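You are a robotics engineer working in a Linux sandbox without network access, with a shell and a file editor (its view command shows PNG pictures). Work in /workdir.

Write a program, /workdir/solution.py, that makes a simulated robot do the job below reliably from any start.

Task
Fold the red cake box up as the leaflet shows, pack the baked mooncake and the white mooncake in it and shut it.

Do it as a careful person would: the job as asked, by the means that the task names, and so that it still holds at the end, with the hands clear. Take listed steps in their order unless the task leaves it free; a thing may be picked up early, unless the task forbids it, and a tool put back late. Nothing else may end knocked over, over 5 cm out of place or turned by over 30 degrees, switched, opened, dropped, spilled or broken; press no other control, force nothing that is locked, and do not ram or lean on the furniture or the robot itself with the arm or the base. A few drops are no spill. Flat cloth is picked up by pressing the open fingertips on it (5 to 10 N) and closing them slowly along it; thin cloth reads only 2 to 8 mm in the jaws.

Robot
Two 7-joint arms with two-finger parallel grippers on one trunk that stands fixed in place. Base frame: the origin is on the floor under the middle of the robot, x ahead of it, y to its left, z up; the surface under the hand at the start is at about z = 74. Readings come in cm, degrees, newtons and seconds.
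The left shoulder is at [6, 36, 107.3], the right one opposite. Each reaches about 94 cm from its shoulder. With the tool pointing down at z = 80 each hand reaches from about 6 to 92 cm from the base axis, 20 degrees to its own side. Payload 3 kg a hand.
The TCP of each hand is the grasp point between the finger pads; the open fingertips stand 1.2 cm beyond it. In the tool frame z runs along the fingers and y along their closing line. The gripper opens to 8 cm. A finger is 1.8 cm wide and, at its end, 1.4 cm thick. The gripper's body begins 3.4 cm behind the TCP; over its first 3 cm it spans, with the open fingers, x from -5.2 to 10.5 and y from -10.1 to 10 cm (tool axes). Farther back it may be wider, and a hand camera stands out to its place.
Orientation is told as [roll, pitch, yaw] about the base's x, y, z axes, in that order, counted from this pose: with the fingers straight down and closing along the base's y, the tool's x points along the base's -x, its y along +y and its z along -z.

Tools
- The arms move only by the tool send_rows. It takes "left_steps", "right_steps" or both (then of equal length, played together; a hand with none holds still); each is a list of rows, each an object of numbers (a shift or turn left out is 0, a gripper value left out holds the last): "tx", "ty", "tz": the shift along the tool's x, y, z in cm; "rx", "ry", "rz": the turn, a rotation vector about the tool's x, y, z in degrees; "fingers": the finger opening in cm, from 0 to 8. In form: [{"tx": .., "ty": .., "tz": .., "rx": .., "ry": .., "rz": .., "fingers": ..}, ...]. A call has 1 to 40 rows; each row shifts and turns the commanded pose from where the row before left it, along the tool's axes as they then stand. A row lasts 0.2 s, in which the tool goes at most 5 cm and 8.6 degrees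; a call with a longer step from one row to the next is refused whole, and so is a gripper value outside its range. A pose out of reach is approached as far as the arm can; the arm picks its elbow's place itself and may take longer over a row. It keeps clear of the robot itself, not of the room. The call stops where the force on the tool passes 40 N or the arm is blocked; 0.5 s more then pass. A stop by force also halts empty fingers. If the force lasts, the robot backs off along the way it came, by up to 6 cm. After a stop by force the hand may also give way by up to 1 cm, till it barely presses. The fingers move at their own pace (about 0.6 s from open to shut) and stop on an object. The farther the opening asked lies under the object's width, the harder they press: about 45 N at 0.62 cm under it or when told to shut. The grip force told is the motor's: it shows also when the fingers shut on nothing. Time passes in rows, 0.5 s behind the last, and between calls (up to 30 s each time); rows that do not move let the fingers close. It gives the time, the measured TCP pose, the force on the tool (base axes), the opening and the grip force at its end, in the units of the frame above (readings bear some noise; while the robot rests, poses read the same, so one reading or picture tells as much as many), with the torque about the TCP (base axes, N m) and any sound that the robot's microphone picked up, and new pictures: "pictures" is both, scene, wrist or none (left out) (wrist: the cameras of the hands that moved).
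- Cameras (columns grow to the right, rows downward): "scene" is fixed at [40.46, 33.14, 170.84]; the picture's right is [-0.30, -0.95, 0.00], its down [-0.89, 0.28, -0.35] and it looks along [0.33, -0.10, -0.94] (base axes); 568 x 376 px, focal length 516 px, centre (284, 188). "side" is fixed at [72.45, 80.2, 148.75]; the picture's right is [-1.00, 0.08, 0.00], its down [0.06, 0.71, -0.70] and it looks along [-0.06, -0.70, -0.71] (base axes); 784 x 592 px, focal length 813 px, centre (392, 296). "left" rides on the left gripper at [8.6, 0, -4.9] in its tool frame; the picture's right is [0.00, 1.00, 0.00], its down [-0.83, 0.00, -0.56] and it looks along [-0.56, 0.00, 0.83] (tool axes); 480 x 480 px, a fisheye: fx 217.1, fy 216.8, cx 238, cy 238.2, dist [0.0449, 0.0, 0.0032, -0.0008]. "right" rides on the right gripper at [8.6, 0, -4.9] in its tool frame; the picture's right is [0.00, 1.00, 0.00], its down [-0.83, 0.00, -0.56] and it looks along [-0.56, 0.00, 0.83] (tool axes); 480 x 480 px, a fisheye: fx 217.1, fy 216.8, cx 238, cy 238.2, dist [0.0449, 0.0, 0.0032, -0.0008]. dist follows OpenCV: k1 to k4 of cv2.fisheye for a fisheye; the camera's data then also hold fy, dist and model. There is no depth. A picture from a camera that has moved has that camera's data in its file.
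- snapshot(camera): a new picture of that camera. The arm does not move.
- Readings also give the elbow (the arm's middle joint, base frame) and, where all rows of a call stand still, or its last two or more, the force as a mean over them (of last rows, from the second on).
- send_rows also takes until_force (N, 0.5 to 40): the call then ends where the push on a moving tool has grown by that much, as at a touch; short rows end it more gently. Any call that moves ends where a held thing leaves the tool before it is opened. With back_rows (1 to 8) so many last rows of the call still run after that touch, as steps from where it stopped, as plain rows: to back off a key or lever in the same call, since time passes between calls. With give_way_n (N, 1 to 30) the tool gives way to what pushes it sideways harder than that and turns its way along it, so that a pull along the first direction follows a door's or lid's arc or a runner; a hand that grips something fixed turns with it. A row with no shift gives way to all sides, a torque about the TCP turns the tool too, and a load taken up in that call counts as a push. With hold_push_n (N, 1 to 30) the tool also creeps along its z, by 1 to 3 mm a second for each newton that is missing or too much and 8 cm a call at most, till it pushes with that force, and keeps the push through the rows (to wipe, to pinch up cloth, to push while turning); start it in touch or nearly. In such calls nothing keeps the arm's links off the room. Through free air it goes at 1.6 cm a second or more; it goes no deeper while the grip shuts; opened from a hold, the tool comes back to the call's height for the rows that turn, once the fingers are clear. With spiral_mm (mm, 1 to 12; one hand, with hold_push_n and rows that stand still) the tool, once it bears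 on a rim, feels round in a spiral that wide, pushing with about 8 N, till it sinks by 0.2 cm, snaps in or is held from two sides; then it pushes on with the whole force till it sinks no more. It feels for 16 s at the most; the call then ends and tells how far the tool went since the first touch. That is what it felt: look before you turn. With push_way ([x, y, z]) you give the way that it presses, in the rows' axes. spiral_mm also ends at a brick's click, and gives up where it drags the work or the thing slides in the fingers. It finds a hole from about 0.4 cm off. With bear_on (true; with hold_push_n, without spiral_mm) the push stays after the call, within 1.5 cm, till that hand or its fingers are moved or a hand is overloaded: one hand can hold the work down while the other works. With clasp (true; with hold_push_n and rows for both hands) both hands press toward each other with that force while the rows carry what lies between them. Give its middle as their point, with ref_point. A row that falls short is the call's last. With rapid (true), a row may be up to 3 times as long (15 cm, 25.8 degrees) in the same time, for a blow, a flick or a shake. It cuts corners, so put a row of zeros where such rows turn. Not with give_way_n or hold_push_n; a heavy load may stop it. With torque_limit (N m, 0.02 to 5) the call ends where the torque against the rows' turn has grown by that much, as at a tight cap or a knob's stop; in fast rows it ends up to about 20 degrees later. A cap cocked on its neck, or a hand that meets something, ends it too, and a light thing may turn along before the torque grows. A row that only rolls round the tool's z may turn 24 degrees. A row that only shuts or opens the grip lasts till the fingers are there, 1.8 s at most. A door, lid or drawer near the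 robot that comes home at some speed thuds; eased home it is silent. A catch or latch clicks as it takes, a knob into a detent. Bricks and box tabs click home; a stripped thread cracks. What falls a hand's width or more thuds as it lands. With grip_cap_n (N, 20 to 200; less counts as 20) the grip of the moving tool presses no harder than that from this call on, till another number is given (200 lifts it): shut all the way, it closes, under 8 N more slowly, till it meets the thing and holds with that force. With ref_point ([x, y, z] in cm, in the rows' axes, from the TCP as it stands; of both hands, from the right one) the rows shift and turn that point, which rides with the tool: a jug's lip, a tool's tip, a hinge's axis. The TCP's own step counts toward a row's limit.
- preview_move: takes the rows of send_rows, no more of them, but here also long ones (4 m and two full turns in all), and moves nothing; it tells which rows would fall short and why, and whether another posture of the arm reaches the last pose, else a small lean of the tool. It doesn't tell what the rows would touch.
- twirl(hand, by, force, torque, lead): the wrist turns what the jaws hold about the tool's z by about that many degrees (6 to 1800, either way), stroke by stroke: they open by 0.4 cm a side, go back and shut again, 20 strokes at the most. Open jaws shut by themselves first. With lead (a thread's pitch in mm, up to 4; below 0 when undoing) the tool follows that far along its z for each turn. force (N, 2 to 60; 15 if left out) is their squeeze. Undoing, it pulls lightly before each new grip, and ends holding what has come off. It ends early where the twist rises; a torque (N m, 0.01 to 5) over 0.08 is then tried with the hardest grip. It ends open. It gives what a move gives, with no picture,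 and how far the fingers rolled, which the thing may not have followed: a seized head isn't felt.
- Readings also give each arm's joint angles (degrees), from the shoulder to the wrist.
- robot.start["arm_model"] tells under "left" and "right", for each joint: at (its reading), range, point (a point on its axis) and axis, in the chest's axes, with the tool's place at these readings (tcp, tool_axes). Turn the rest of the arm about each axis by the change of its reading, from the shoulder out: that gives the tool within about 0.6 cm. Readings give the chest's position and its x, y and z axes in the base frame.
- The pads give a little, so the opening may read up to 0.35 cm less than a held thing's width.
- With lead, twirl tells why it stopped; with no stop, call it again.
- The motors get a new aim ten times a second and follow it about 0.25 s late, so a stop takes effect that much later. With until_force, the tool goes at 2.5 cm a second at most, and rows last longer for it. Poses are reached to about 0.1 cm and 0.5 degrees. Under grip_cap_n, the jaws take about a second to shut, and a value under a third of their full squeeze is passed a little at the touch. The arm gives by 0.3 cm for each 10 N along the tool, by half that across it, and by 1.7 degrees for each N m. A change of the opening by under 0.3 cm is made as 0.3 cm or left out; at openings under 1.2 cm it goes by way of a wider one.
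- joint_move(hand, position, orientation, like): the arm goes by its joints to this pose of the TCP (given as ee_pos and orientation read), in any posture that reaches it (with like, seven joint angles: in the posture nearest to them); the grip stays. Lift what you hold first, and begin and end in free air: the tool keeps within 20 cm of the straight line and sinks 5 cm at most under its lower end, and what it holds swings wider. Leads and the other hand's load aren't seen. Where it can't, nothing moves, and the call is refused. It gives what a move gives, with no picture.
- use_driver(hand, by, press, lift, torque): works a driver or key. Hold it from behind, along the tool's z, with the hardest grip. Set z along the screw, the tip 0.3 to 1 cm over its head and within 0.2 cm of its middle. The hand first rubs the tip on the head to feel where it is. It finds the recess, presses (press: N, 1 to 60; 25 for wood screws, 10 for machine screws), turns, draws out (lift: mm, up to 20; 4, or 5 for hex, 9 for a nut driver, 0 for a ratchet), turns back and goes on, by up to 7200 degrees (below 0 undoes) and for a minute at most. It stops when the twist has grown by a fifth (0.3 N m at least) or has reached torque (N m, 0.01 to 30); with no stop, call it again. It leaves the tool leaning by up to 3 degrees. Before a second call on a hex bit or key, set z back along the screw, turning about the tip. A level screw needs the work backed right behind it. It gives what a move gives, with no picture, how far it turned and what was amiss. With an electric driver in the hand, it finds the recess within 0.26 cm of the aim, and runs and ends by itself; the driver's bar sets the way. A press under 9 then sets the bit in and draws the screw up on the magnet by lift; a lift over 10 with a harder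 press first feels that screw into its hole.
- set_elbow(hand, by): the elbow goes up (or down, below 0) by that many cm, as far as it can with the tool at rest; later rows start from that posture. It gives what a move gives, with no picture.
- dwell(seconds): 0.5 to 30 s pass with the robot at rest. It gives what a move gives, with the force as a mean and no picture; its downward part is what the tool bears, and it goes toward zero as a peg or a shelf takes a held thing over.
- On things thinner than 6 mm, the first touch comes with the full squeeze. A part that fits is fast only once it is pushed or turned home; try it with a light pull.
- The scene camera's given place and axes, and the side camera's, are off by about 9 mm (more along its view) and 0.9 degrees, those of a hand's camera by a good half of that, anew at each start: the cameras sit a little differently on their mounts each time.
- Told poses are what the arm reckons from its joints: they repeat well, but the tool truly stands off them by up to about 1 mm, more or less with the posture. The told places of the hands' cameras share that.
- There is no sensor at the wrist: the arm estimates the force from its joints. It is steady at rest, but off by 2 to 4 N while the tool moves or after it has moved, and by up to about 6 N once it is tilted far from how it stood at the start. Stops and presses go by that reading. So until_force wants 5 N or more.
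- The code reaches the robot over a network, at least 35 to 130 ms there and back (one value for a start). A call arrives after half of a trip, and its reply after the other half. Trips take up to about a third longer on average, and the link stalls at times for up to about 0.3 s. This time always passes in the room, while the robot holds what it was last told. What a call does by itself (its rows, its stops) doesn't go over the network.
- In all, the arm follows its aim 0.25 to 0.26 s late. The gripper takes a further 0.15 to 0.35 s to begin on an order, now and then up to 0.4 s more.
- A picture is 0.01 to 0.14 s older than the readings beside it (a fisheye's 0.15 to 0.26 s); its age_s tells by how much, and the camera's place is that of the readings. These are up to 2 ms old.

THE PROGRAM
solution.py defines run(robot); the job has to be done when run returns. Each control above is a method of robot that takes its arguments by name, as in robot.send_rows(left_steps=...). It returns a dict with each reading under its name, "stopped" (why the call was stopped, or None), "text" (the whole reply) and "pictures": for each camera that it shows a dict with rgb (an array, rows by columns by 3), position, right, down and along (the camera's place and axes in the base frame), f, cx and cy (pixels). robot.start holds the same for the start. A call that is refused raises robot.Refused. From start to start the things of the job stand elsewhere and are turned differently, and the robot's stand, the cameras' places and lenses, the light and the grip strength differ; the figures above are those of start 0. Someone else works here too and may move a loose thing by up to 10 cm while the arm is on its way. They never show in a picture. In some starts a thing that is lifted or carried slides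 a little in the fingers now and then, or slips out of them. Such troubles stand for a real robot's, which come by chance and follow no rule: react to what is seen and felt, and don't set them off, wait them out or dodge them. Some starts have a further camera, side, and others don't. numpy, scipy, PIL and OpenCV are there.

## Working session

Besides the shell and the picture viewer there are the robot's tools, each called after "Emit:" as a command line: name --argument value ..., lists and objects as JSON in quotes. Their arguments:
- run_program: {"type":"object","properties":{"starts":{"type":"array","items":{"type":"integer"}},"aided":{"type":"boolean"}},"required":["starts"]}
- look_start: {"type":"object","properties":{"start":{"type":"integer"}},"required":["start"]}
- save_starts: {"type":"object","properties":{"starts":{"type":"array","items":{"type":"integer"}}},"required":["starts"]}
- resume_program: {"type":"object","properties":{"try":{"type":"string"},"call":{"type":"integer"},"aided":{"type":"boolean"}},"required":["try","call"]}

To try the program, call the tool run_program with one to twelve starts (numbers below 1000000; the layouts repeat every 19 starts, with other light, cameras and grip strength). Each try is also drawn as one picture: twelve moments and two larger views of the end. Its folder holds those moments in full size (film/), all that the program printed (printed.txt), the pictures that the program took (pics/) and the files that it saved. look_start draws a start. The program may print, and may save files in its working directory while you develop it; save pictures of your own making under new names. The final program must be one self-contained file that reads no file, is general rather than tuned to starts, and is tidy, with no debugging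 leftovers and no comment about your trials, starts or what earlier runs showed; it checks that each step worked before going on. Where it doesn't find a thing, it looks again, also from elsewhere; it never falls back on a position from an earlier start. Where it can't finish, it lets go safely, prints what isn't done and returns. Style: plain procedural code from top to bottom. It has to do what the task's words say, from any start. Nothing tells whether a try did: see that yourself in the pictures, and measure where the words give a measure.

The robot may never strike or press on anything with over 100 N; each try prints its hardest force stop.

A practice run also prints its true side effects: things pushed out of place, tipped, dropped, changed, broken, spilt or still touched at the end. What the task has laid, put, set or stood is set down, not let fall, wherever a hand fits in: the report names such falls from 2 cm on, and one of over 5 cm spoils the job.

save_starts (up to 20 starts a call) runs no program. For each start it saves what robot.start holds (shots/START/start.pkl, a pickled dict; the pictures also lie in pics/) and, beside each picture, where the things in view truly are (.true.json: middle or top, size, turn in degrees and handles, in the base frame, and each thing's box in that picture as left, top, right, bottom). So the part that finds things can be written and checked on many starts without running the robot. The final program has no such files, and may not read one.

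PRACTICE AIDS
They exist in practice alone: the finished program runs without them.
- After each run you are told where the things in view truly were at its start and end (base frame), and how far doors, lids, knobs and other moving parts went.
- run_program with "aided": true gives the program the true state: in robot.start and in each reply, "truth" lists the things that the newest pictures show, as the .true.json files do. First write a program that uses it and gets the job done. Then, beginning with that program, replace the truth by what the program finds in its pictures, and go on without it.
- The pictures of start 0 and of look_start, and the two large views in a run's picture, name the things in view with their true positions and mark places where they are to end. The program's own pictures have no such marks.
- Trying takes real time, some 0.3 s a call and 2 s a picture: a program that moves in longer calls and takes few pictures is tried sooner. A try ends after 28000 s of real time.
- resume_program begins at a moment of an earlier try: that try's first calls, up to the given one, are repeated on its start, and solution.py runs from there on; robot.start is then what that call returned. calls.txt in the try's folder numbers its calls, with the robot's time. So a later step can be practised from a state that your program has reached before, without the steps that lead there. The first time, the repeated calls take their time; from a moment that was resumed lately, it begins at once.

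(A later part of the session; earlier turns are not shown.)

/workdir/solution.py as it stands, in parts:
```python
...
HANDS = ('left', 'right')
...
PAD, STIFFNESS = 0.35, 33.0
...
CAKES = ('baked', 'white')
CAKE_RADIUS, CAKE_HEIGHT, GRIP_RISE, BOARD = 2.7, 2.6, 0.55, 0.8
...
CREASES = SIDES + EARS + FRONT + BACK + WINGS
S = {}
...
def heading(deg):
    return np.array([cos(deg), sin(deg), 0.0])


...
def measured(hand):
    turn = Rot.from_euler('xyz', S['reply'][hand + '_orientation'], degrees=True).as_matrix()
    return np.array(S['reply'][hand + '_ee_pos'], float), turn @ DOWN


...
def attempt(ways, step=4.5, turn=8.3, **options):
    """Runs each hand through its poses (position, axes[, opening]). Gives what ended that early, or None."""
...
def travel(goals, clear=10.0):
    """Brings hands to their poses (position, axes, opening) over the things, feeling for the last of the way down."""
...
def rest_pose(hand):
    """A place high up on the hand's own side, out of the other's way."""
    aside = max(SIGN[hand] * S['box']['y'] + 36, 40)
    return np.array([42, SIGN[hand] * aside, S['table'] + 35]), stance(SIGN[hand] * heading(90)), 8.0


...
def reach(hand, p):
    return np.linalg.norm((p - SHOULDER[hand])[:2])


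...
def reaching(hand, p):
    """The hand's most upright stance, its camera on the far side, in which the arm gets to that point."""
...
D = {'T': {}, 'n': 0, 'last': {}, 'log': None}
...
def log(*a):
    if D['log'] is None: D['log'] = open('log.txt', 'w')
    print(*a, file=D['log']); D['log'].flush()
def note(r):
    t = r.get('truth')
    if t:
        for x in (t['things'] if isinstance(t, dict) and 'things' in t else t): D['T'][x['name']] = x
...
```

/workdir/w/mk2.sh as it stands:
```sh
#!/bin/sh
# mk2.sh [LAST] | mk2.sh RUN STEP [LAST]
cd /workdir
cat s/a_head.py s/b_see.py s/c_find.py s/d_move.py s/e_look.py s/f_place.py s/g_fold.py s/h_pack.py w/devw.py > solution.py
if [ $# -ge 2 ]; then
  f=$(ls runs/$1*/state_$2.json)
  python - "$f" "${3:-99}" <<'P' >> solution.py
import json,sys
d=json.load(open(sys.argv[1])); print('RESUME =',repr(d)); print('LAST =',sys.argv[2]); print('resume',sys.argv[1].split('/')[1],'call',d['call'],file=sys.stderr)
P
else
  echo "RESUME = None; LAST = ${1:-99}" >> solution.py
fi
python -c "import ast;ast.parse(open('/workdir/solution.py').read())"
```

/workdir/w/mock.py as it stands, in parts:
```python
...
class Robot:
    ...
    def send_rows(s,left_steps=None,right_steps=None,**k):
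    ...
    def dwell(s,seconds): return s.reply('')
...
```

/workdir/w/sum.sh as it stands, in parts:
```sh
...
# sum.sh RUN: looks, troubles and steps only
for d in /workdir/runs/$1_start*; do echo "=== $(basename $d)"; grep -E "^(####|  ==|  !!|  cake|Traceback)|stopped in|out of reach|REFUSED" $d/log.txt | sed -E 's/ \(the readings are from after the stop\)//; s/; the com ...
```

Emit:
run_program --starts '[0,2,6,8,12,14,15,18]' --aided true

```text
start 0: the program ran to its end; ended at 1107 s after 470 calls; force stops 2, the hardest at 42 N; side effects: none; picture: runs/048_start0/film.png
truly, at the start (base frame, cm): red cake box middle [63.1, 10.4, 74.1], turned 142.0 degrees; baked mooncake middle [89.4, 37.1, 76.1], turned 36.0 degrees; red cake box inside top [63.0, 10.3, 74.3], turned 142.0 degrees; white mooncake middle [80.7, 34.6, 76.1], turned 36.0 degrees; red cake box lid middle [52.3, -3.5, 74.1], turned to -0.0 degrees (shut 90.0, open 0.0); red cake box lid flap middle [47.3, -9.9, 74.1], turned to 0.0 degrees (shut 90.0, open 0.0); red cake box right lid wing middle [44.2, 2.4, 74.1], turned to 0.0 degrees (shut 90.0, open 0.0); red cake box back wall middle [57.6, 3.2, 74.1], turned to -0.0 degrees (shut 90.0, open 0.0); red cake box left lid wing middle [60.0, -9.9, 74.1], turned to 0.0 degrees (shut 90.0, open 0.0); red cake box right back ear middle [48.9, 10.1, 74.1], turned to 0.0 degrees (shut 90.0, open 0.0); red cake box left back ear middle [66.3, -3.5, 74.1], turned to 0.0 degrees (shut 90.0, open 0.0); red cake box right side middle [54.4, 17.2, 74.1], turned to 0.0 degrees (shut 90.0, open 0.0); red cake box left side middle [71.9, 3.6, 74.1], turned to 0.0 degrees (shut 90.0, open 0.0); red cake box right front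 ear middle [60.1, 24.5, 74.1], turned to -0.0 degrees (shut 90.0, open 0.0); red cake box front wall middle [68.7, 17.6, 74.1], turned to -0.0 degrees (shut 90.0, open 0.0); red cake box wall top middle [70.4, 19.7, 74.1], turned to -0.0 degrees (shut 90.0, open 0.0)
truly, at the end (base frame, cm): red cake box middle [54.4, 22.4, 74.3], turned 48.0 degrees; baked mooncake middle [54.3, 17.8, 75.7], turned 93.0 degrees; red cake box inside top [54.3, 22.5, 74.4], turned 48.0 degrees; white mooncake middle [59.3, 23.3, 75.7], turned 93.0 degrees; red cake box right back ear middle [53.1, 31.8, 76.8], turned to 70.3 degrees (shut 90.0, open 0.0)
truly, parts that move: red cake box lid turns from 90 (shut) to 0 (open) degrees: -0 at the start, -140 to 2.5 on the way, -80.3 at the end; red cake box lid flap turns from 90 (shut) to 0 (open) degrees: 0 at the start, 0 to 115.1 on the way, 73.1 at the end; red cake box right lid wing turns from 90 (shut) to 0 (open) degrees: 0 at the start, 0 to 163.6 on the way, 86.3 at the end; red cake box back wall turns from 90 (shut) to 0 (open) degrees: -0 at the start, -87.6 to 90.5 on the way, -3.8 at the end; red cake box left lid wing turns from 90 (shut) to 0 (open) degrees: 0 at the start, 0 to 172 on the way, 89.6 at the end; red cake box right back ear turns from 90 (shut) to 0 (open) degrees: 0 at the start, -19.4 to 89.3 on the way, 70.3 at the end; red cake box left back ear turns from 90 (shut) to 0 (open) degrees: 0 at the start, -19.3 to 89.7 on the way, 70.8 at the end; red cake box right side turns from 90 (shut) to 0 (open) degrees: 0 at the start, 0 to 143.7 on the way, 88.7 at the end
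The box is folded, packed and shut.
troubles ['97:stopped in row 1 (left hand): the force on the tool passed i', '426:stopped in row 3 (right hand): the force on the tool passed '] calls 470 clock 1106

start 2: the program ran to its end; ended at 987 s after 430 calls; force stops 0; side effects: none; picture: runs/048_start2/film.png
truly, at the start (base frame, cm): red cake box middle [63.2, -2.5, 74.1], turned 62.0 degrees; baked mooncake middle [88.7, 8.4, 76.1], turned 104.0 degrees; red cake box inside top [63.1, -2.4, 74.3], turned 62.0 degrees; white mooncake middle [87.9, -0.5, 76.1], turned 104.0 degrees; cake box leaflet middle [55.3, -30.1, 87.3], turned 179.0 degrees; red cake box right lid wing middle [52.0, 14.6, 74.1], turned to 0.0 degrees (shut 90.0, open 0.0); red cake box right back ear middle [60.3, 11.5, 74.1], turned to 0.0 degrees (shut 90.0, open 0.0); red cake box lid middle [47.6, 5.7, 74.1], turned to -0.0 degrees (shut 90.0, open 0.0); red cake box left side middle [58.1, -12.3, 74.1], turned to 0.0 degrees (shut 90.0, open 0.0); red cake box right side middle [68.3, 7.3, 74.1], turned to 0.0 degrees (shut 90.0, open 0.0); red cake box lid flap middle [40.4, 9.4, 74.1], turned to 0.0 degrees (shut 90.0, open 0.0); red cake box left front ear middle [66.3, -16.6, 74.1], turned to -0.0 degrees (shut 90.0, open 0.0); red cake box back wall middle [55.2, 1.7, 74.1], turned to -0.0 degrees (shut 90.0, open 0.0); red cake box left back ear middle [50.1, -8.1, 74.1], turned to 0.0 degrees (shut 90.0, open 0.0); red cake box left lid wing middle [42.7, -3.1, 74.1], turned to 0.0 degrees (shut 90.0, open 0.0); red cake box right front ear middle [76.5, 3.0, 74.1], turned to -0.0 degrees (shut 90.0, open 0.0)
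truly, at the end (base frame, cm): red cake box middle [52.5, 9.8, 74.1], turned 0.0 degrees; baked mooncake middle [49.1, 9.8, 75.6], turned 129.0 degrees; red cake box inside top [52.5, 10.0, 74.3], turned 0.0 degrees; white mooncake middle [56.1, 9.8, 75.6], turned 135.0 degrees; cake box leaflet middle [55.3, -30.1, 87.3], turned 179.0 degrees; red cake box left back ear middle [46.6, 16.1, 76.5], turned to 89.4 degrees (shut 90.0, open 0.0); red cake box back wall middle [52.5, 16.6, 76.6], turned to 87.4 degrees (shut 90.0, open 0.0)
truly, parts that move: red cake box right lid wing turns from 90 (shut) to 0 (open) degrees: 0 at the start, 0 to 163.1 on the way, 87.8 at the end; red cake box right back ear turns from 90 (shut) to 0 (open) degrees: 0 at the start, -19.9 to 90.3 on the way, 89.4 at the end; red cake box lid turns from 90 (shut) to 0 (open) degrees: -0 at the start, -1.4 to 93.8 on the way, 93.8 at the end; red cake box left side turns from 90 (shut) to 0 (open) degrees: 0 at the start, 0 to 145.5 on the way, 90.5 at the end; red cake box right side turns from 90 (shut) to 0 (open) degrees: 0 at the start, 0 to 143.8 on the way, 89.5 at the end; red cake box lid flap turns from 90 (shut) to 0 (open) degrees: 0 at the start, 0 to 108.8 on the way, 85.9 at the end; red cake box left front ear turns from 90 (shut) to 0 (open) degrees: -0 at the start, -24.2 to 107.3 on the way, 89.6 at the end; red cake box back wall turns from 90 (shut) to 0 (open) degrees: -0 at the start, -0 to 90.5 on the way, 87.4 at the end
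The box is folded, packed and shut.
troubles ['337:the back wall has not come up'] calls 430 clock 986

start 6: the program ran to its end; ended at 971 s after 422 calls; force stops 0; side effects: baked cake broken; picture: runs/048_start6/film.png
truly, at the start (base frame, cm): red cake box middle [49.7, -12.6, 74.2], turned -78.0 degrees; baked mooncake middle [88.5, -14.0, 76.1], turned -73.0 degrees; red cake box inside top [49.9, -12.5, 74.3], turned -78.0 degrees; white mooncake middle [88.9, -5.0, 76.1], turned -73.0 degrees; cake box leaflet middle [63.2, -40.8, 87.3], turned 168.0 degrees; red cake box right front ear middle [43.1, -25.4, 74.2], turned to -0.0 degrees (shut 90.0, open 0.0); red cake box right side middle [52.1, -23.4, 74.2], turned to 0.0 degrees (shut 90.0, open 0.0); red cake box front wall middle [40.8, -14.5, 74.2], turned to -0.0 degrees (shut 90.0, open 0.0); red cake box right back ear middle [60.9, -21.4, 74.1], turned to 0.0 degrees (shut 90.0, open 0.0); red cake box wall top middle [38.2, -15.1, 74.2], turned to 0.0 degrees (shut 90.0, open 0.0); red cake box left back ear middle [56.1, 0.2, 74.1], turned to 0.0 degrees (shut 90.0, open 0.0); red cake box inner wall middle [35.5, -15.7, 74.2], turned to 0.0 degrees (shut 90.0, open 0.0); red cake box left lid wing middle [65.0, 1.0, 74.2], turned to 0.0 degrees (shut 90.0, open 0.0); red cake box left side middle [47.3, -1.8, 74.2], turned to 0.0 degrees (shut 90.0, open 0.0); red cake box back wall middle [58.6, -10.6, 74.1], turned to 0.0 degrees (shut 90.0, open 0.0); red cake box right lid wing middle [69.3, -18.5, 74.2], turned to 0.0 degrees (shut 90.0, open 0.0)
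truly, at the end (base frame, cm): red cake box middle [53.2, 5.2, 74.1], turned 1.0 degrees; baked mooncake middle [49.7, 5.3, 75.6], turned -84.0 degrees; red cake box inside top [53.2, 5.4, 74.3], turned 1.0 degrees; white mooncake middle [56.6, 5.5, 75.6], turned -103.0 degrees; cake box leaflet middle [63.2, -40.8, 87.3], turned 168.0 degrees; red cake box left back ear middle [47.2, 11.5, 76.5], turned to 89.6 degrees (shut 90.0, open 0.0)
truly, parts that move: red cake box right front ear turns from 90 (shut) to 0 (open) degrees: -0 at the start, -25.9 to 116.3 on the way, 89.6 at the end; red cake box right side turns from 90 (shut) to 0 (open) degrees: 0 at the start, 0 to 146.1 on the way, 89.3 at the end; red cake box front wall turns from 90 (shut) to 0 (open) degrees: -0 at the start, -0 to 91.3 on the way, 89.5 at the end; red cake box right back ear turns from 90 (shut) to 0 (open) degrees: 0 at the start, -25.9 to 90.1 on the way, 89.5 at the end; red cake box wall top turns from 90 (shut) to 0 (open) degrees: 0 at the start, 0 to 97.9 on the way, 81.4 at the end; red cake box left back ear turns from 90 (shut) to 0 (open) degrees: 0 at the start, -17.2 to 90.1 on the way, 89.6 at the end; red cake box inner wall turns from 90 (shut) to 0 (open) degrees: 0 at the start, 0 to 107.5 on the way, 97.7 at the end; red cake box left lid wing turns from 90 (shut) to 0 (open) degrees: 0 at the start, 0 to 171.1 on the way, 88.1 at the end
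The box is folded, packed and shut.
troubles ['333:the mooncake has slipped out of the jaws'] calls 422 clock 971

start 8: the program ran to its end; ended at 1221 s after 543 calls; force stops 1, the hardest at 42 N; side effects: none; picture: runs/048_start8/film.png
truly, at the start (base frame, cm): red cake box middle [54.8, -1.6, 74.1], turned 118.0 degrees; baked mooncake middle [89.1, 4.6, 76.1], turned 85.0 degrees; red cake box inside top [54.7, -1.6, 74.3], turned 118.0 degrees; white mooncake middle [85.3, -3.6, 76.1], turned 85.0 degrees; cake box leaflet middle [57.5, -33.3, 87.3], turned -166.0 degrees; red cake box left back ear middle [52.1, -15.6, 74.1], turned to 0.0 degrees (shut 90.0, open 0.0); red cake box left side middle [60.0, -11.3, 74.1], turned to 0.0 degrees (shut 90.0, open 0.0); red cake box left lid wing middle [43.7, -18.8, 74.1], turned to 0.0 degrees (shut 90.0, open 0.0); red cake box left front ear middle [68.2, -7.0, 74.1], turned to -0.0 degrees (shut 90.0, open 0.0); red cake box right front ear middle [57.8, 12.5, 74.1], turned to -0.0 degrees (shut 90.0, open 0.0); red cake box right side middle [49.6, 8.2, 74.1], turned to 0.0 degrees (shut 90.0, open 0.0); red cake box back wall middle [46.8, -5.9, 74.1], turned to -0.0 degrees (shut 90.0, open 0.0); red cake box lid middle [39.3, -9.9, 74.1], turned to -0.0 degrees (shut 90.0, open 0.0); red cake box front wall middle [62.8, 2.7, 74.1], turned to -0.0 degrees (shut 90.0, open 0.0); red cake box wall top middle [65.2, 4.0, 74.1], turned to -0.0 degrees (shut 90.0, open 0.0); red cake box inner wall middle [67.6, 5.3, 74.1], turned to 0.0 degrees (shut 90.0, open 0.0)
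truly, at the end (base frame, cm): red cake box middle [53.0, 3.9, 74.1], turned -2.0 degrees; baked mooncake middle [49.0, 4.1, 75.6], turned 103.0 degrees; red cake box inside top [53.0, 4.1, 74.3], turned -2.0 degrees; white mooncake middle [56.7, 4.0, 75.6], turned 64.0 degrees; cake box leaflet middle [57.5, -33.3, 87.3], turned -166.0 degrees; red cake box left back ear middle [47.2, 10.4, 76.6], turned to 89.4 degrees (shut 90.0, open 0.0)
truly, parts that move: red cake box left back ear turns from 90 (shut) to 0 (open) degrees: 0 at the start, -23 to 90.1 on the way, 89.4 at the end; red cake box left side turns from 90 (shut) to 0 (open) degrees: 0 at the start, 0 to 145.1 on the way, 89.3 at the end; red cake box left lid wing turns from 90 (shut) to 0 (open) degrees: 0 at the start, 0 to 172 on the way, 88.9 at the end; red cake box left front ear turns from 90 (shut) to 0 (open) degrees: -0 at the start, -23 to 106.9 on the way, 89.6 at the end; red cake box right front ear turns from 90 (shut) to 0 (open) degrees: -0 at the start, -21.2 to 115.6 on the way, 89.6 at the end; red cake box right side turns from 90 (shut) to 0 (open) degrees: 0 at the start, 0 to 144.2 on the way, 90.4 at the end; red cake box back wall turns from 90 (shut) to 0 (open) degrees: -0 at the start, -0 to 90.5 on the way, 87.4 at the end; red cake box lid turns from 90 (shut) to 0 (open) degrees: -0 at the start, -1.4 to 93.1 on the way, 93.1 at the end
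Not done: shutting the lid (the lid does not stay shut).
troubles ['250:stopped in row 19 (left hand): the arm was blocked (hand on ', '374:the back wall has not come up', '463:the lid does not stay shut', '491:stopped in row 3 (left hand): the force on the tool passed i', '535:the lid does not stay shut'] calls 543 clock 1221

start 12: the program ran to its end; ended at 1304 s after 561 calls; force stops 0; side effects: white cake broken; picture: runs/048_start12/film.png
truly, at the start (base frame, cm): red cake box middle [54.3, 3.5, 74.1], turned -60.0 degrees; baked mooncake middle [80.3, 39.6, 76.1], turned 123.0 degrees; red cake box inside top [54.4, 3.6, 74.3], turned -60.0 degrees; white mooncake middle [82.4, 30.8, 76.1], turned 123.0 degrees; cake box leaflet middle [81.8, -6.6, 87.3], turned -137.0 degrees; red cake box right side middle [59.8, -6.1, 74.1], turned to 0.0 degrees (shut 90.0, open 0.0); red cake box right back ear middle [67.6, -1.6, 74.1], turned to 0.0 degrees (shut 90.0, open 0.0); red cake box right front ear middle [51.8, -10.7, 74.1], turned to -0.0 degrees (shut 90.0, open 0.0); red cake box right lid wing middle [74.8, 3.8, 74.1], turned to 0.0 degrees (shut 90.0, open 0.0); red cake box left lid wing middle [64.8, 21.1, 74.1], turned to 0.0 degrees (shut 90.0, open 0.0); red cake box back wall middle [62.1, 8.0, 74.1], turned to -0.0 degrees (shut 90.0, open 0.0); red cake box left back ear middle [56.6, 17.5, 74.1], turned to 0.0 degrees (shut 90.0, open 0.0); red cake box front wall middle [46.4, -1.1, 74.1], turned to -0.0 degrees (shut 90.0, open 0.0); red cake box lid middle [69.5, 12.3, 74.1], turned to -0.0 degrees (shut 90.0, open 0.0); cake board middle [81.3, 35.2, 74.4], turned -167.0 degrees; red cake box wall top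 middle [44.0, -2.4, 74.1], turned to -0.0 degrees (shut 90.0, open 0.0)
truly, at the end (base frame, cm): red cake box middle [52.5, 24.7, 74.1], turned 45.0 degrees; baked mooncake middle [50.8, 20.9, 75.6], turned 137.0 degrees; red cake box inside top [52.4, 24.8, 74.3], turned 45.0 degrees; white mooncake middle [56.7, 24.4, 75.6], turned 175.0 degrees; red cake box right back ear middle [51.8, 33.7, 76.5], turned to 79.4 degrees (shut 90.0, open 0.0)
truly, parts that move: red cake box right side turns from 90 (shut) to 0 (open) degrees: 0 at the start, 0 to 143.6 on the way, 90.6 at the end; red cake box right back ear turns from 90 (shut) to 0 (open) degrees: 0 at the start, -19.3 to 87.8 on the way, 79.4 at the end; red cake box right front ear turns from 90 (shut) to 0 (open) degrees: -0 at the start, -19.4 to 107 on the way, 89.6 at the end; red cake box right lid wing turns from 90 (shut) to 0 (open) degrees: 0 at the start, 0 to 153.9 on the way, 84 at the end; red cake box left lid wing turns from 90 (shut) to 0 (open) degrees: 0 at the start, 0 to 172 on the way, 89.5 at the end; red cake box back wall turns from 90 (shut) to 0 (open) degrees: -0 at the start, -22.1 to 83.7 on the way, -0 at the end; red cake box left back ear turns from 90 (shut) to 0 (open) degrees: 0 at the start, -20.3 to 87.2 on the way, 77.2 at the end; red cake box front wall turns from 90 (shut) to 0 (open) degrees: -0 at the start, -0 to 91.3 on the way, 89.4 at the end
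The box is folded, packed and shut.
troubles ['343:the back wall has not come up', '402:the mooncake has slipped out of the jaws', '461:a hand fell short', '535:a hand fell short'] calls 561 clock 1304

start 14: the program ran to its end; ended at 971 s after 426 calls; force stops 0; side effects: none; picture: runs/048_start14/film.png
truly, at the start (base frame, cm): red cake box middle [57.8, -19.3, 74.1], turned 93.0 degrees; baked mooncake middle [88.3, -30.0, 76.1], turned -90.0 degrees; red cake box inside top [57.6, -19.3, 74.3], turned 93.0 degrees; white mooncake middle [91.4, -21.6, 76.1], turned -90.0 degrees; cake box leaflet middle [60.3, -53.8, 87.3], turned 169.0 degrees; red cake box left back ear middle [49.4, -30.9, 74.1], turned to 0.0 degrees (shut 90.0, open 0.0); red cake box right back ear middle [48.1, -8.8, 74.1], turned to 0.0 degrees (shut 90.0, open 0.0); red cake box left side middle [58.4, -30.4, 74.1], turned to 0.0 degrees (shut 90.0, open 0.0); red cake box left lid wing middle [40.5, -30.3, 74.1], turned to 0.0 degrees (shut 90.0, open 0.0); red cake box right side middle [57.2, -8.3, 74.1], turned to -0.0 degrees (shut 90.0, open 0.0); red cake box right lid wing middle [39.3, -10.4, 74.1], turned to 0.0 degrees (shut 90.0, open 0.0); red cake box left front ear middle [67.7, -29.8, 74.1], turned to -0.0 degrees (shut 90.0, open 0.0); red cake box right front ear middle [66.4, -7.7, 74.1], turned to -0.0 degrees (shut 90.0, open 0.0); red cake box back wall middle [48.7, -19.8, 74.1], turned to -0.0 degrees (shut 90.0, open 0.0); red cake box lid middle [40.2, -20.3, 74.1], turned to -0.0 degrees (shut 90.0, open 0.0); red cake box lid flap middle [32.1, -20.8, 74.1], turned to 0.0 degrees (shut 90.0, open 0.0)
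truly, at the end (base frame, cm): red cake box middle [52.7, -15.1, 74.1], turned -1.0 degrees; baked mooncake middle [49.3, -14.7, 75.6], turned -96.0 degrees; red cake box inside top [52.7, -15.0, 74.3], turned -1.0 degrees; white mooncake middle [56.4, -15.0, 75.6], turned -107.0 degrees; cake box leaflet middle [60.3, -54.2, 87.3], turned 170.0 degrees; red cake box wall top middle [52.6, -21.5, 79.0], turned to 86.2 degrees (shut 90.0, open 0.0); red cake box left front ear middle [46.8, -21.4, 76.6], turned to 89.6 degrees (shut 90.0, open 0.0); red cake box front wall middle [52.6, -21.8, 76.6], turned to 89.4 degrees (shut 90.0, open 0.0)
truly, parts that move: red cake box left back ear turns from 90 (shut) to 0 (open) degrees: 0 at the start, -26.1 to 90.2 on the way, 89.4 at the end; red cake box right back ear turns from 90 (shut) to 0 (open) degrees: 0 at the start, -18.8 to 90.2 on the way, 89.4 at the end; red cake box left side turns from 90 (shut) to 0 (open) degrees: 0 at the start, 0 to 146.2 on the way, 89.3 at the end; red cake box left lid wing turns from 90 (shut) to 0 (open) degrees: 0 at the start, 0 to 172 on the way, 89.8 at the end; red cake box right side turns from 90 (shut) to 0 (open) degrees: -0 at the start, -0 to 143.4 on the way, 90.4 at the end; red cake box right lid wing turns from 90 (shut) to 0 (open) degrees: 0 at the start, 0 to 163.2 on the way, 87.9 at the end; red cake box left front ear turns from 90 (shut) to 0 (open) degrees: -0 at the start, -26.1 to 106.8 on the way, 89.6 at the end; red cake box right front ear turns from 90 (shut) to 0 (open) degrees: -0 at the start, -18.8 to 116.6 on the way, 89.6 at the end
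The box is folded, packed and shut.
troubles ['181:the tabs of the front wall are not home'] calls 426 clock 971

start 15: the program ran to its end; ended at 1156 s after 512 calls; force stops 1, the hardest at 43 N; side effects: none; picture: runs/048_start15/film.png
truly, at the start (base frame, cm): red cake box middle [57.4, -13.9, 74.1], turned -103.0 degrees; baked mooncake middle [92.6, -15.5, 76.1], turned 94.0 degrees; red cake box inside top [57.6, -14.0, 74.3], turned -103.0 degrees; white mooncake middle [90.1, -24.1, 76.1], turned 94.0 degrees; red cake box left front ear middle [51.0, -1.0, 74.1], turned to -0.0 degrees (shut 90.0, open 0.0); red cake box left side middle [60.0, -3.2, 74.1], turned to 0.0 degrees (shut 90.0, open 0.0); red cake box left back ear middle [68.8, -5.3, 74.1], turned to 0.0 degrees (shut 90.0, open 0.0); red cake box front wall middle [48.6, -11.8, 74.1], turned to -0.0 degrees (shut 90.0, open 0.0); red cake box wall top middle [45.9, -11.2, 74.1], turned to -0.0 degrees (shut 90.0, open 0.0); red cake box inner wall middle [43.3, -10.6, 74.1], turned to 0.0 degrees (shut 90.0, open 0.0); cake box leaflet middle [68.4, -42.2, 87.3], turned 179.0 degrees; red cake box right front ear middle [45.9, -22.5, 74.1], turned to -0.0 degrees (shut 90.0, open 0.0); red cake box right side middle [54.9, -24.7, 74.1], turned to 0.0 degrees (shut 90.0, open 0.0); red cake box back wall middle [66.3, -16.1, 74.1], turned to -0.0 degrees (shut 90.0, open 0.0); red cake box left lid wing middle [77.2, -8.4, 74.1], turned to 0.0 degrees (shut 90.0, open 0.0); red cake box right back ear middle [63.6, -26.8, 74.1], turned to 0.0 degrees (shut 90.0, open 0.0)
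truly, at the end (base frame, cm): red cake box middle [53.1, -5.5, 74.1], turned -1.0 degrees; baked mooncake middle [49.3, -5.2, 75.6], turned 74.0 degrees; red cake box inside top [53.1, -5.4, 74.3], turned -1.0 degrees; white mooncake middle [57.2, -5.2, 75.6], turned 82.0 degrees; red cake box lid flap middle [53.3, 11.4, 89.2], turned to 45.4 degrees (shut 90.0, open 0.0); cake box leaflet middle [68.4, -42.4, 87.3], turned 179.0 degrees; red cake box left lid wing middle [45.0, 7.1, 83.4], turned to 88.6 degrees (shut 90.0, open 0.0); red cake box lid middle [53.3, 8.4, 82.2], turned to 19.3 degrees (shut 90.0, open 0.0); red cake box wall top middle [53.0, -11.9, 79.0], turned to 80.8 degrees (shut 90.0, open 0.0); red cake box left front ear middle [47.3, -11.8, 76.6], turned to 89.6 degrees (shut 90.0, open 0.0)
truly, parts that move: red cake box left front ear turns from 90 (shut) to 0 (open) degrees: -0 at the start, -19.9 to 107.3 on the way, 89.6 at the end; red cake box left side turns from 90 (shut) to 0 (open) degrees: 0 at the start, 0 to 143.8 on the way, 88.8 at the end; red cake box left back ear turns from 90 (shut) to 0 (open) degrees: 0 at the start, -19.9 to 107.6 on the way, 87.6 at the end; red cake box front wall turns from 90 (shut) to 0 (open) degrees: -0 at the start, -0 to 91.3 on the way, 89.5 at the end; red cake box wall top turns from 90 (shut) to 0 (open) degrees: -0 at the start, -0 to 98.5 on the way, 80.8 at the end; red cake box inner wall turns from 90 (shut) to 0 (open) degrees: 0 at the start, 0 to 107 on the way, 98.3 at the end; red cake box right front ear turns from 90 (shut) to 0 (open) degrees: -0 at the start, -22.3 to 117.9 on the way, 89.9 at the end; red cake box right side turns from 90 (shut) to 0 (open) degrees: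 0 at the start, 0 to 144.8 on the way, 88.6 at the end
Not done: shutting the lid (stopped in row 1 (left hand): the force on the tool changed by as much as was asked; the commanded pose now lies on the row's line, as far along as the tool got).
troubles ['365:the back wall has not come up', '389:the mooncake has slipped out of the jaws', '466:stopped in row 3 (left hand): the force on the tool passed i', '485:stopped in row 1 (left hand): the force on the tool changed ', '503:stopped in row 1 (left hand): the force on the tool changed '] calls 512 clock 1156

start 18: the program ran to its end; ended at 1021 s after 459 calls; force stops 1, the hardest at 40 N; side effects: white cake broken; picture: runs/048_start18/film.png
truly, at the start (base frame, cm): red cake box middle [60.1, -0.4, 74.1], turned 67.0 degrees; baked mooncake middle [88.7, -8.9, 76.1], turned -58.0 degrees; red cake box inside top [59.9, -0.3, 74.3], turned 67.0 degrees; white mooncake middle [86.9, -0.1, 76.1], turned -58.0 degrees; cake box leaflet middle [60.1, -32.1, 87.3], turned -178.0 degrees; red cake box right side middle [64.4, 9.8, 74.1], turned to -0.0 degrees (shut 90.0, open 0.0); red cake box right back ear middle [56.1, 13.3, 74.1], turned to 0.0 degrees (shut 90.0, open 0.0); red cake box right front ear middle [72.9, 6.1, 74.1], turned to -0.0 degrees (shut 90.0, open 0.0); red cake box left side middle [55.7, -10.5, 74.1], turned to -0.0 degrees (shut 90.0, open 0.0); red cake box left front ear middle [64.2, -14.2, 74.1], turned to -0.0 degrees (shut 90.0, open 0.0); red cake box right lid wing middle [47.6, 15.9, 74.1], turned to 0.0 degrees (shut 90.0, open 0.0); red cake box back wall middle [51.7, 3.2, 74.1], turned to -0.0 degrees (shut 90.0, open 0.0); red cake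 box left back ear middle [47.4, -7.0, 74.1], turned to 0.0 degrees (shut 90.0, open 0.0); red cake box front wall middle [68.4, -4.0, 74.1], turned to -0.0 degrees (shut 90.0, open 0.0); red cake box wall top middle [70.9, -5.1, 74.1], turned to -0.0 degrees (shut 90.0, open 0.0); red cake box lid middle [43.9, 6.6, 74.1], turned to -0.0 degrees (shut 90.0, open 0.0)
truly, at the end (base frame, cm): red cake box middle [52.6, 5.1, 74.1], turned 0.0 degrees; baked mooncake middle [49.2, 5.3, 75.6], turned -74.0 degrees; red cake box inside top [52.6, 5.3, 74.3], turned 0.0 degrees; white mooncake middle [86.9, -0.1, 76.1], turned -59.0 degrees; red cake box lid flap middle [52.5, 26.2, 85.8], turned to 44.9 degrees (shut 90.0, open 0.0); cake box leaflet middle [60.0, -32.8, 87.3], turned -177.0 degrees; red cake box left lid wing middle [44.2, 20.0, 82.0], turned to 87.9 degrees (shut 90.0, open 0.0); red cake box lid middle [52.5, 20.8, 80.4], turned to 0.3 degrees (shut 90.0, open 0.0); red cake box right lid wing middle [60.7, 20.0, 82.0], turned to 89.3 degrees (shut 90.0, open 0.0); red cake box left back ear middle [46.6, 11.6, 76.5], turned to 86.9 degrees (shut 90.0, open 0.0); red cake box back wall middle [52.5, 13.8, 75.5], turned to 34.6 degrees (shut 90.0, open 0.0)
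truly, parts that move: red cake box right side turns from 90 (shut) to 0 (open) degrees: -0 at the start, -0 to 143.6 on the way, 89.8 at the end; red cake box right back ear turns from 90 (shut) to 0 (open) degrees: 0 at the start, -19.1 to 87.4 on the way, 87.4 at the end; red cake box right front ear turns from 90 (shut) to 0 (open) degrees: -0 at the start, -19.1 to 116.2 on the way, 89.6 at the end; red cake box left side turns from 90 (shut) to 0 (open) degrees: -0 at the start, -0 to 146.2 on the way, 90.3 at the end; red cake box left front ear turns from 90 (shut) to 0 (open) degrees: -0 at the start, -26.2 to 107.4 on the way, 89.6 at the end; red cake box right lid wing turns from 90 (shut) to 0 (open) degrees: 0 at the start, 0 to 171.8 on the way, 89.3 at the end; red cake box back wall turns from 90 (shut) to 0 (open) degrees: -0 at the start, -0 to 34.6 on the way, 34.6 at the end; red cake box left back ear turns from 90 (shut) to 0 (open) degrees: 0 at the start, -26.1 to 87 on the way, 86.9 at the end
Not done: packing the white mooncake, shutting the lid (the jaws did not meet the cake).
troubles ['386:the mooncake has slipped out of the jaws', '418:the jaws did not meet the cake', '450:the jaws did not meet the cake'] calls 459 clock 1021
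```

```bash
cd /workdir; for s in 6 12 18 15; do echo == $s; grep -E "pinch|carry|TROUBLE" runs/048_start$s/log.txt | sed -E 's/<[a-z_<]+//; s/; the commanded.*//; s/stopped in row/stop/' | cut -c1-130 | head -44; done
```

```text
== 6
329 t772 pinch:1121 |r 19.30 35.27 3.01 F -4 -0 0 w5.80 g0.1  
330 t774 pinch:1122 |r 19.31 35.28 3.01 F -4 -0 0 w5.28 g2.4  
331 t776 pinch:1121 |r 19.31 35.28 3.01 F -4 -0 0 w5.68 g0.0  
332 t777 pinch:1122 |r 19.30 35.29 3.02 F -3 -1 1 w4.66 g20.1  stop 4 (right hand): the held thing left the tool
333 t779 carry:1153 |r 19.31 35.29 9.46 F -1 0 -3 w5.12 g0.2  
  !! TROUBLE the mooncake has slipped out of the jaws
354 t820 pinch:1121 |r 19.45 35.35 2.98 F -1 -1 2 w5.80 g0.1  
355 t822 pinch:1122 |r 19.45 35.35 2.98 F -1 -1 2 w5.20 g0.1  
356 t824 pinch:1121 |r 19.45 35.35 2.98 F -1 -1 2 w5.60 g0.1  
357 t826 pinch:1122 |r 19.45 35.35 2.98 F -1 -1 2 w5.10 g0.1  
358 t828 pinch:1121 |r 19.45 35.35 2.98 F -1 -1 2 w5.50 g0.0  
359 t831 pinch:1122 |r 19.45 35.35 2.98 F -1 -1 2 w4.86 g5.4  
360 t833 carry:1153 |r 19.39 35.33 9.55 F -4 -2 -3 w4.86 g5.3  
361 t837 carry:1153 |r -0.28 -2.86 9.47 F -1 -0 -1 w4.86 g5.3  
362 t839 carry:1153 |r -0.22 -2.81 3.69 F -4 -1 -0 w4.86 g5.3  
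378 t870 pinch:1121 |r 10.28 35.95 2.92 F -3 -2 0 w5.76 g0.0  
379 t873 pinch:1122 |r 10.29 35.96 2.97 F -3 -1 2 w5.16 g6.5  
380 t874 carry:1153 |r 10.30 35.90 9.99 F -3 -0 -2 w5.16 g6.7  
381 t878 carry:1153 |r -0.51 5.39 9.92 F -2 -2 -0 w5.16 g5.9  
382 t880 carry:1153 |r -0.49 5.49 4.15 F -3 -1 -0 w5.16 g6.8  
== 12
  !! TROUBLE the back wall has not come up
363 t863 pinch:1121 |l 8.77 30.05 3.01 F -0 -1 2 w5.81 g0.0  
364 t865 pinch:1122 |l 8.77 30.05 3.01 F -1 -0 2 w5.28 g2.5  
365 t866 pinch:1121 |l 8.77 30.05 3.01 F -0 -1 2 w5.67 g0.1  
366 t869 pinch:1122 |l 8.76 30.06 3.01 F -0 -0 2 w5.14 g5.2  
367 t870 carry:1153 |l 8.82 30.00 8.74 F 1 -0 -2 w5.14 g6.1  
368 t874 carry:1153 |l -0.20 -3.61 8.78 F 1 -1 -2 w5.14 g5.6  
369 t876 carry:1153 |l -0.26 -3.54 2.95 F -0 -1 1 w5.14 g5.2  
394 t933 pinch:1121 |l 16.43 25.32 2.95 F 0 -1 1 w5.77 g0.1  
395 t935 pinch:1122 |l 16.43 25.34 2.96 F 0 -1 1 w5.21 g0.1  
396 t937 pinch:1121 |l 16.43 25.34 2.96 F 0 -1 1 w5.63 g0.1  
397 t939 pinch:1122 |l 16.48 25.25 2.98 F 0 -1 1 w5.14 g0.0  
398 t941 pinch:1121 |l 16.48 25.25 2.98 F 0 -1 1 w5.53 g0.0  
399 t943 pinch:1122 |l 16.46 25.29 2.99 F 0 -1 0 w4.97 g0.5  
400 t945 pinch:1121 |l 16.46 25.29 2.99 F 1 -1 0 w5.35 g0.0  
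401 t946 pinch:1122 |l 16.47 25.29 3.02 F 1 -1 1 w4.38 g20.4  stop 2 (left hand): the held thing left the tool
402 t948 carry:1153 |l 16.42 25.30 8.75 F 0 0 -2 w4.87 g0.1  
  !! TROUBLE the mooncake has slipped out of the jaws
423 t991 pinch:1121 |l 16.28 25.17 3.02 F 1 0 1 w5.77 g0.0  
424 t994 pinch:1122 |l 16.28 25.17 3.02 F 1 0 1 w5.25 g0.1  
425 t995 pinch:1121 |l 16.28 25.17 3.02 F 1 0 1 w5.67 g0.2  
426 t997 pinch:1122 |l 16.28 25.17 3.02 F 1 0 1 w5.08 g0.1  
427 t999 pinch:1121 |l 16.28 25.17 3.02 F 1 0 1 w5.56 g0.0  
428 t1001 pinch:1122 |l 16.28 25.17 3.02 F 1 0 1 w4.97 g0.1  
429 t1003 pinch:1121 |l 16.28 25.17 3.02 F 1 0 1 w5.35 g0.0  
430 t1005 pinch:1122 |l 16.28 25.17 3.02 F 1 0 1 w4.87 g0.0  
431 t1008 pinch:1121 |l 16.28 25.17 3.02 F 1 0 1 w5.25 g0.1  
432 t1010 pinch:1122 |l 16.28 25.17 3.02 F 1 0 1 w4.76 g0.1  
433 t1012 pinch:1121 |l 16.28 25.17 3.02 F 1 0 1 w5.14 g0.0  
434 t1014 pinch:1122 |l 16.28 25.17 3.03 F 1 0 1 w4.51 g4.7  
435 t1016 carry:1153 |l 16.22 25.20 8.84 F -0 -0 -2 w4.51 g5.2  
436 t1019 carry:1153 |l -0.35 3.71 8.79 F -1 -1 -1 w4.51 g5.2  
437 t1020 carry:1153 |l -0.28 3.68 2.96 F -0 0 -1 w4.51 g4.5  
  !! TROUBLE a hand fell short
  !! TROUBLE a hand fell short
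== 18
360 t820 pinch:1121 |r 14.22 35.99 2.97 F -1 1 0 w5.81 g0.1  
361 t822 pinch:1122 |r 14.21 35.99 2.98 F -1 1 1 w5.23 g1.0  
362 t824 pinch:1121 |r 14.21 35.99 2.98 F -1 1 0 w5.62 g0.2  
363 t826 pinch:1122 |r 14.21 35.98 2.99 F -1 0 2 w5.03 g5.0  
364 t828 carry:1153 |r 14.26 35.97 9.80 F -1 1 -0 w5.03 g5.5  
365 t832 carry:1153 |r -0.23 -2.51 9.78 F -1 -0 -0 w5.03 g4.9  
366 t834 carry:1153 |r -0.27 -2.50 4.00 F -0 1 -0 w5.03 g5.1  
382 t868 pinch:1121 |l 5.23 34.25 2.88 F 1 -2 1 w5.81 g0.1  
383 t870 pinch:1122 |l 5.23 34.25 2.89 F 1 -2 2 w5.26 g2.6  
384 t872 pinch:1121 |l 5.23 34.25 2.88 F 1 -2 1 w5.66 g0.0  
385 t874 pinch:1122 |l 5.23 34.25 2.89 F 1 -2 1 w4.64 g19.1  stop 3 (left hand): the held thing left the tool
386 t876 carry:1153 |l 5.18 34.23 10.05 F 1 -2 -0 w5.19 g0.1  
  !! TROUBLE the mooncake has slipped out of the jaws
407 t919 pinch:1121 |l 5.21 34.21 2.91 F -0 -4 1 w5.77 g0.0  
408 t921 pinch:1122 |l 5.21 34.21 2.91 F -0 -4 1 w5.19 g0.0  
409 t923 pinch:1121 |l 5.21 34.21 2.91 F -0 -4 1 w5.66 g0.1  
410 t925 pinch:1122 |l 5.21 34.21 2.91 F -0 -4 1 w5.07 g0.0  
411 t927 pinch:1121 |l 5.21 34.21 2.91 F -0 -4 1 w5.58 g0.1  
412 t929 pinch:1122 |l 5.21 34.21 2.91 F 0 -4 1 w4.99 g0.2  
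413 t931 pinch:1121 |l 5.21 34.21 2.91 F -0 -4 1 w5.38 g0.1  
414 t933 pinch:1122 |l 5.20 34.21 2.91 F 0 -4 1 w4.88 g0.1  
415 t935 pinch:1121 |l 5.20 34.21 2.91 F 0 -4 1 w5.30 g0.1  
416 t937 pinch:1122 |l 5.20 34.21 2.91 F 0 -4 1 w4.72 g1.0  
417 t939 pinch:1121 |l 5.20 34.21 2.91 F -0 -4 1 w5.23 g0.0  
418 t941 pinch:1122 |l 5.20 34.21 2.91 F -0 -4 1 w4.64 g2.3  
  !! TROUBLE the jaws did not meet the cake
439 t983 pinch:1121 |l 5.24 34.28 2.95 F 0 -1 3 w5.77 g0.1  
440 t985 pinch:1122 |l 5.24 34.27 2.94 F 0 -1 3 w5.26 g0.0  
441 t987 pinch:1121 |l 5.24 34.28 2.95 F 0 -1 3 w5.66 g0.1  
442 t989 pinch:1122 |l 5.24 34.28 2.94 F 0 -1 3 w5.07 g0.0  
443 t991 pinch:1121 |l 5.24 34.28 2.95 F 0 -2 3 w5.58 g0.0  
444 t993 pinch:1122 |l 5.24 34.27 2.95 F 0 -1 3 w4.95 g0.0  
445 t995 pinch:1121 |l 5.24 34.27 2.94 F 0 -1 3 w5.34 g0.1  
446 t997 pinch:1122 |l 5.24 34.28 2.95 F 0 -1 3 w4.88 g0.1  
447 t999 pinch:1121 |l 5.24 34.28 2.94 F 0 -1 3 w5.26 g0.1  
448 t1001 pinch:1122 |l 5.24 34.27 2.95 F 0 -1 3 w4.76 g0.4  
449 t1003 pinch:1121 |l 5.24 34.27 2.94 F 0 -1 3 w5.19 g0.0  
450 t1006 pinch:1122 |l 5.24 34.28 2.94 F 0 -1 3 w4.64 g2.2  
  !! TROUBLE the jaws did not meet the cake
== 15
  !! TROUBLE the back wall has not come up
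385 t883 pinch:1121 |r 11.10 39.29 2.89 F -2 -0 0 w5.80 g0.1  
386 t885 pinch:1122 |r 11.10 39.29 2.88 F -1 -0 1 w5.25 g2.0  
387 t887 pinch:1121 |r 11.10 39.29 2.88 F -1 -0 1 w5.65 g0.1  
388 t889 pinch:1122 |r 11.11 39.29 2.89 F -1 -0 0 w4.70 g21.9  stop 3 (right hand): the held thing left the tool
389 t890 carry:1153 |r 11.14 39.25 10.05 F -0 2 -0 w5.08 g0.0  
  !! TROUBLE the mooncake has slipped out of the jaws
410 t934 pinch:1121 |r 11.21 39.29 2.94 F -1 1 1 w5.80 g0.0  
411 t936 pinch:1122 |r 11.21 39.29 2.94 F -1 1 1 w5.19 g0.1  
412 t938 pinch:1121 |r 11.22 39.29 2.94 F -1 1 1 w5.69 g0.1  
413 t940 pinch:1122 |r 11.22 39.29 2.94 F -1 1 1 w5.08 g0.2  
414 t942 pinch:1121 |r 11.21 39.29 2.94 F -1 0 1 w5.48 g0.1  
415 t944 pinch:1122 |r 11.22 39.25 2.95 F -1 0 1 w4.83 g8.1  
416 t946 carry:1153 |r 11.26 39.24 10.04 F -2 2 -2 w4.83 g8.0  
417 t951 carry:1153 |r -0.00 -2.12 10.06 F 1 1 0 w4.83 g8.5  
418 t952 carry:1153 |r -0.04 -2.09 4.25 F -2 0 0 w4.83 g8.6  
434 t987 pinch:1121 |r 19.76 36.50 2.98 F -0 2 0 w5.80 g0.0  
435 t990 pinch:1122 |r 19.76 36.50 2.97 F 0 2 0 w5.27 g2.9  
436 t992 pinch:1121 |r 19.76 36.50 2.97 F 0 2 1 w5.67 g0.0  
437 t994 pinch:1122 |r 19.76 36.50 2.97 F 0 2 0 w5.25 g3.0  
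438 t996 pinch:1121 |r 19.76 36.50 2.97 F 0 2 1 w5.67 g0.1  
439 t998 pinch:1122 |r 19.76 36.50 2.98 F 0 2 1 w5.19 g5.6  
440 t1000 carry:1153 |r 19.79 36.55 9.38 F -1 2 -1 w5.19 g5.6  
441 t1004 carry:1153 |r -0.04 3.90 9.40 F -2 1 -1 w5.19 g5.4  
442 t1006 carry:1153 |r -0.01 3.97 3.57 F -0 2 -1 w5.19 g5.4  
  !! TROUBLE stop 3 (left hand): the force on the tool passed its limit at 43 N (the readings are from after the stop)
  !! TROUBLE stop 1 (left hand): the force on the tool changed by as much as was asked
  !! TROUBLE stop 1 (left hand): the force on the tool changed by as much as was asked
```

```bash
cd /workdir; for s in 0 2 8 14; do echo == $s $(grep -E "pinch|carry" runs/048_start$s/log.txt | sed -E 's/.*(pinch|carry):([0-9]+).* w([0-9.]+) g([-0-9.]+)(.*)/\2:\3,\4\5/; s/stopped.*/STOP/; s/^112//; s/^1153/c/' ); done; awk '/^--- 33[123]$/{p=1} /^--- 334$/{p=0} p' runs/048_start6/texts.txt | grep -E "^---|clock|right_grip|stopp|heard"; grep -n -E "^33[0-4]" runs/048_start6/calls.txt | cut -c1-200
```

```text
== 0 1:5.76,0.0 2:5.26,2.7 1:5.72,0.0 2:5.22,4.0 c:5.22,3.7 c:5.22,3.4 c:5.22,3.8 1:5.80,0.1 2:5.26,2.3 1:5.65,0.0 2:5.15,5.7 STOP c:5.15,5.6 c:5.15,5.9 c:5.15,6.1
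== 2 1:5.76,0.0 2:5.26,2.5 1:5.65,0.1 2:5.24,3.0 1:5.63,0.1 2:5.17,4.8 c:5.17,4.1 c:5.17,4.4 c:5.17,4.6 1:5.74,0.0 2:5.26,0.0 1:5.65,0.0 2:5.08,1.1 1:5.48,0.1 2:5.04,1.9 1:5.43,0.1 2:4.93,3.8 c:4.93,3.3 c:4.93,3.6 c:4.93,4.0
== 8 1:5.79,0.1 2:5.21,0.7 1:5.59,0.1 2:5.03,4.8 c:5.03,4.1 c:5.03,4.2 c:5.03,4.3 1:5.78,0.1 2:5.25,2.9 1:5.65,0.1 2:5.24,2.8 1:5.62,0.0 2:5.12,6.0 c:5.12,5.9 c:5.12,6.3 c:5.12,6.1
== 14 1:5.80,0.0 2:5.29,2.0 1:5.69,0.1 2:5.22,2.9 1:5.63,0.0 2:5.17,5.4 c:5.17,5.0 c:5.17,4.8 c:5.17,5.1 1:5.78,0.1 2:5.25,1.5 1:5.65,0.0 2:5.19,3.0 1:5.59,0.1 2:5.15,4.5 c:5.15,4.5 c:5.15,4.1 c:5.15,4.2
--- 331
clock: 775.6
right_grip_width: 5.68
right_gripper_force: 0.0
--- 332
clock: 777.0
right_grip_width: 4.66
right_gripper_force: 20.1
stopped in row 4 (right hand): the held thing left the tool; the commanded pose is now the measured one
--- 333
clock: 778.8
right_grip_width: 5.12
right_gripper_force: 0.2
330:330 773.5 s send_rows
331:331 775.6 s send_rows
332:332 777.0 s send_rows
333:333 778.8 s send_rows
334:334 780.2 s send_rows
```

```bash
cd /workdir; cat > w/x1.py <<'P'

def run(robot):
    note(robot.start); r=robot
    S.update(robot=robot, reply=robot.start, table=74.0, mounts={}, cakes={}, packed={}, clicks=0)
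    S.update(out=heading(90), along=heading(0), edge=np.inf, folds={name: 0.0 for name in CREASES})
    S['aim'] = {hand: measured(hand) for hand in HANDS}
    S['box'] = {'x': 55.0, 'y': 0.0, 'yaw': 0.0, **S['folds']}
    k=int(abs(D['T']['red cake box']['centre'][0])*10)
    for n,cake in enumerate(CAKES):
        place=np.array(D['T'][cake+' mooncake']['centre']); hand=min(HANDS,key=lambda h: reach(h,place))
        travel({h: rest_pose(h) for h in HANDS}, 35)
        R,lean=reaching(hand,place+GRIP_RISE*Z); p=place+GRIP_RISE*Z-PAD*R[:,2]
        travel({hand:(p-6*R[:,2],R,7.6)},7); attempt({hand:[(p,R)]},step=1)
        def rows(*ws): return r.send_rows(**{hand+'_steps':[{'fingers':w} if w else {'tx':0.0} for w in ws]})
        def s(x): return '%.2f/%.1f%s'%(x[hand+'_grip_width'],x[hand+'_gripper_force'],'S'+x['stopped'][15] if x['stopped'] else '')
        log('==',cake,hand,lean)
        for w in (5.26,5.22,5.18,5.14,5.10,5.06,5.02,4.98,4.92,4.86):
            o='%.2f'%w
            for m in 'BCDA':
                rows(*[w+(0.55 if m in 'AD' else 1.2)]*5)
                if m=='A': a=rows(*[w]*6)
                if m=='B': a=rows(w)
                if m=='C': a=rows(w,0,0,0,0,0)
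                if m=='D': a=rows(w)
                o+=' | %s %s %s'%(m,s(a),s(r.dwell(seconds=0.7)))
            log(o)
        rows(*[7]*5); attempt({hand:[(p-6*R[:,2]+3*Z,R)]})
P
sh w/mk2.sh; cat w/x1.py >> solution.py
```

```text
(no output)
```

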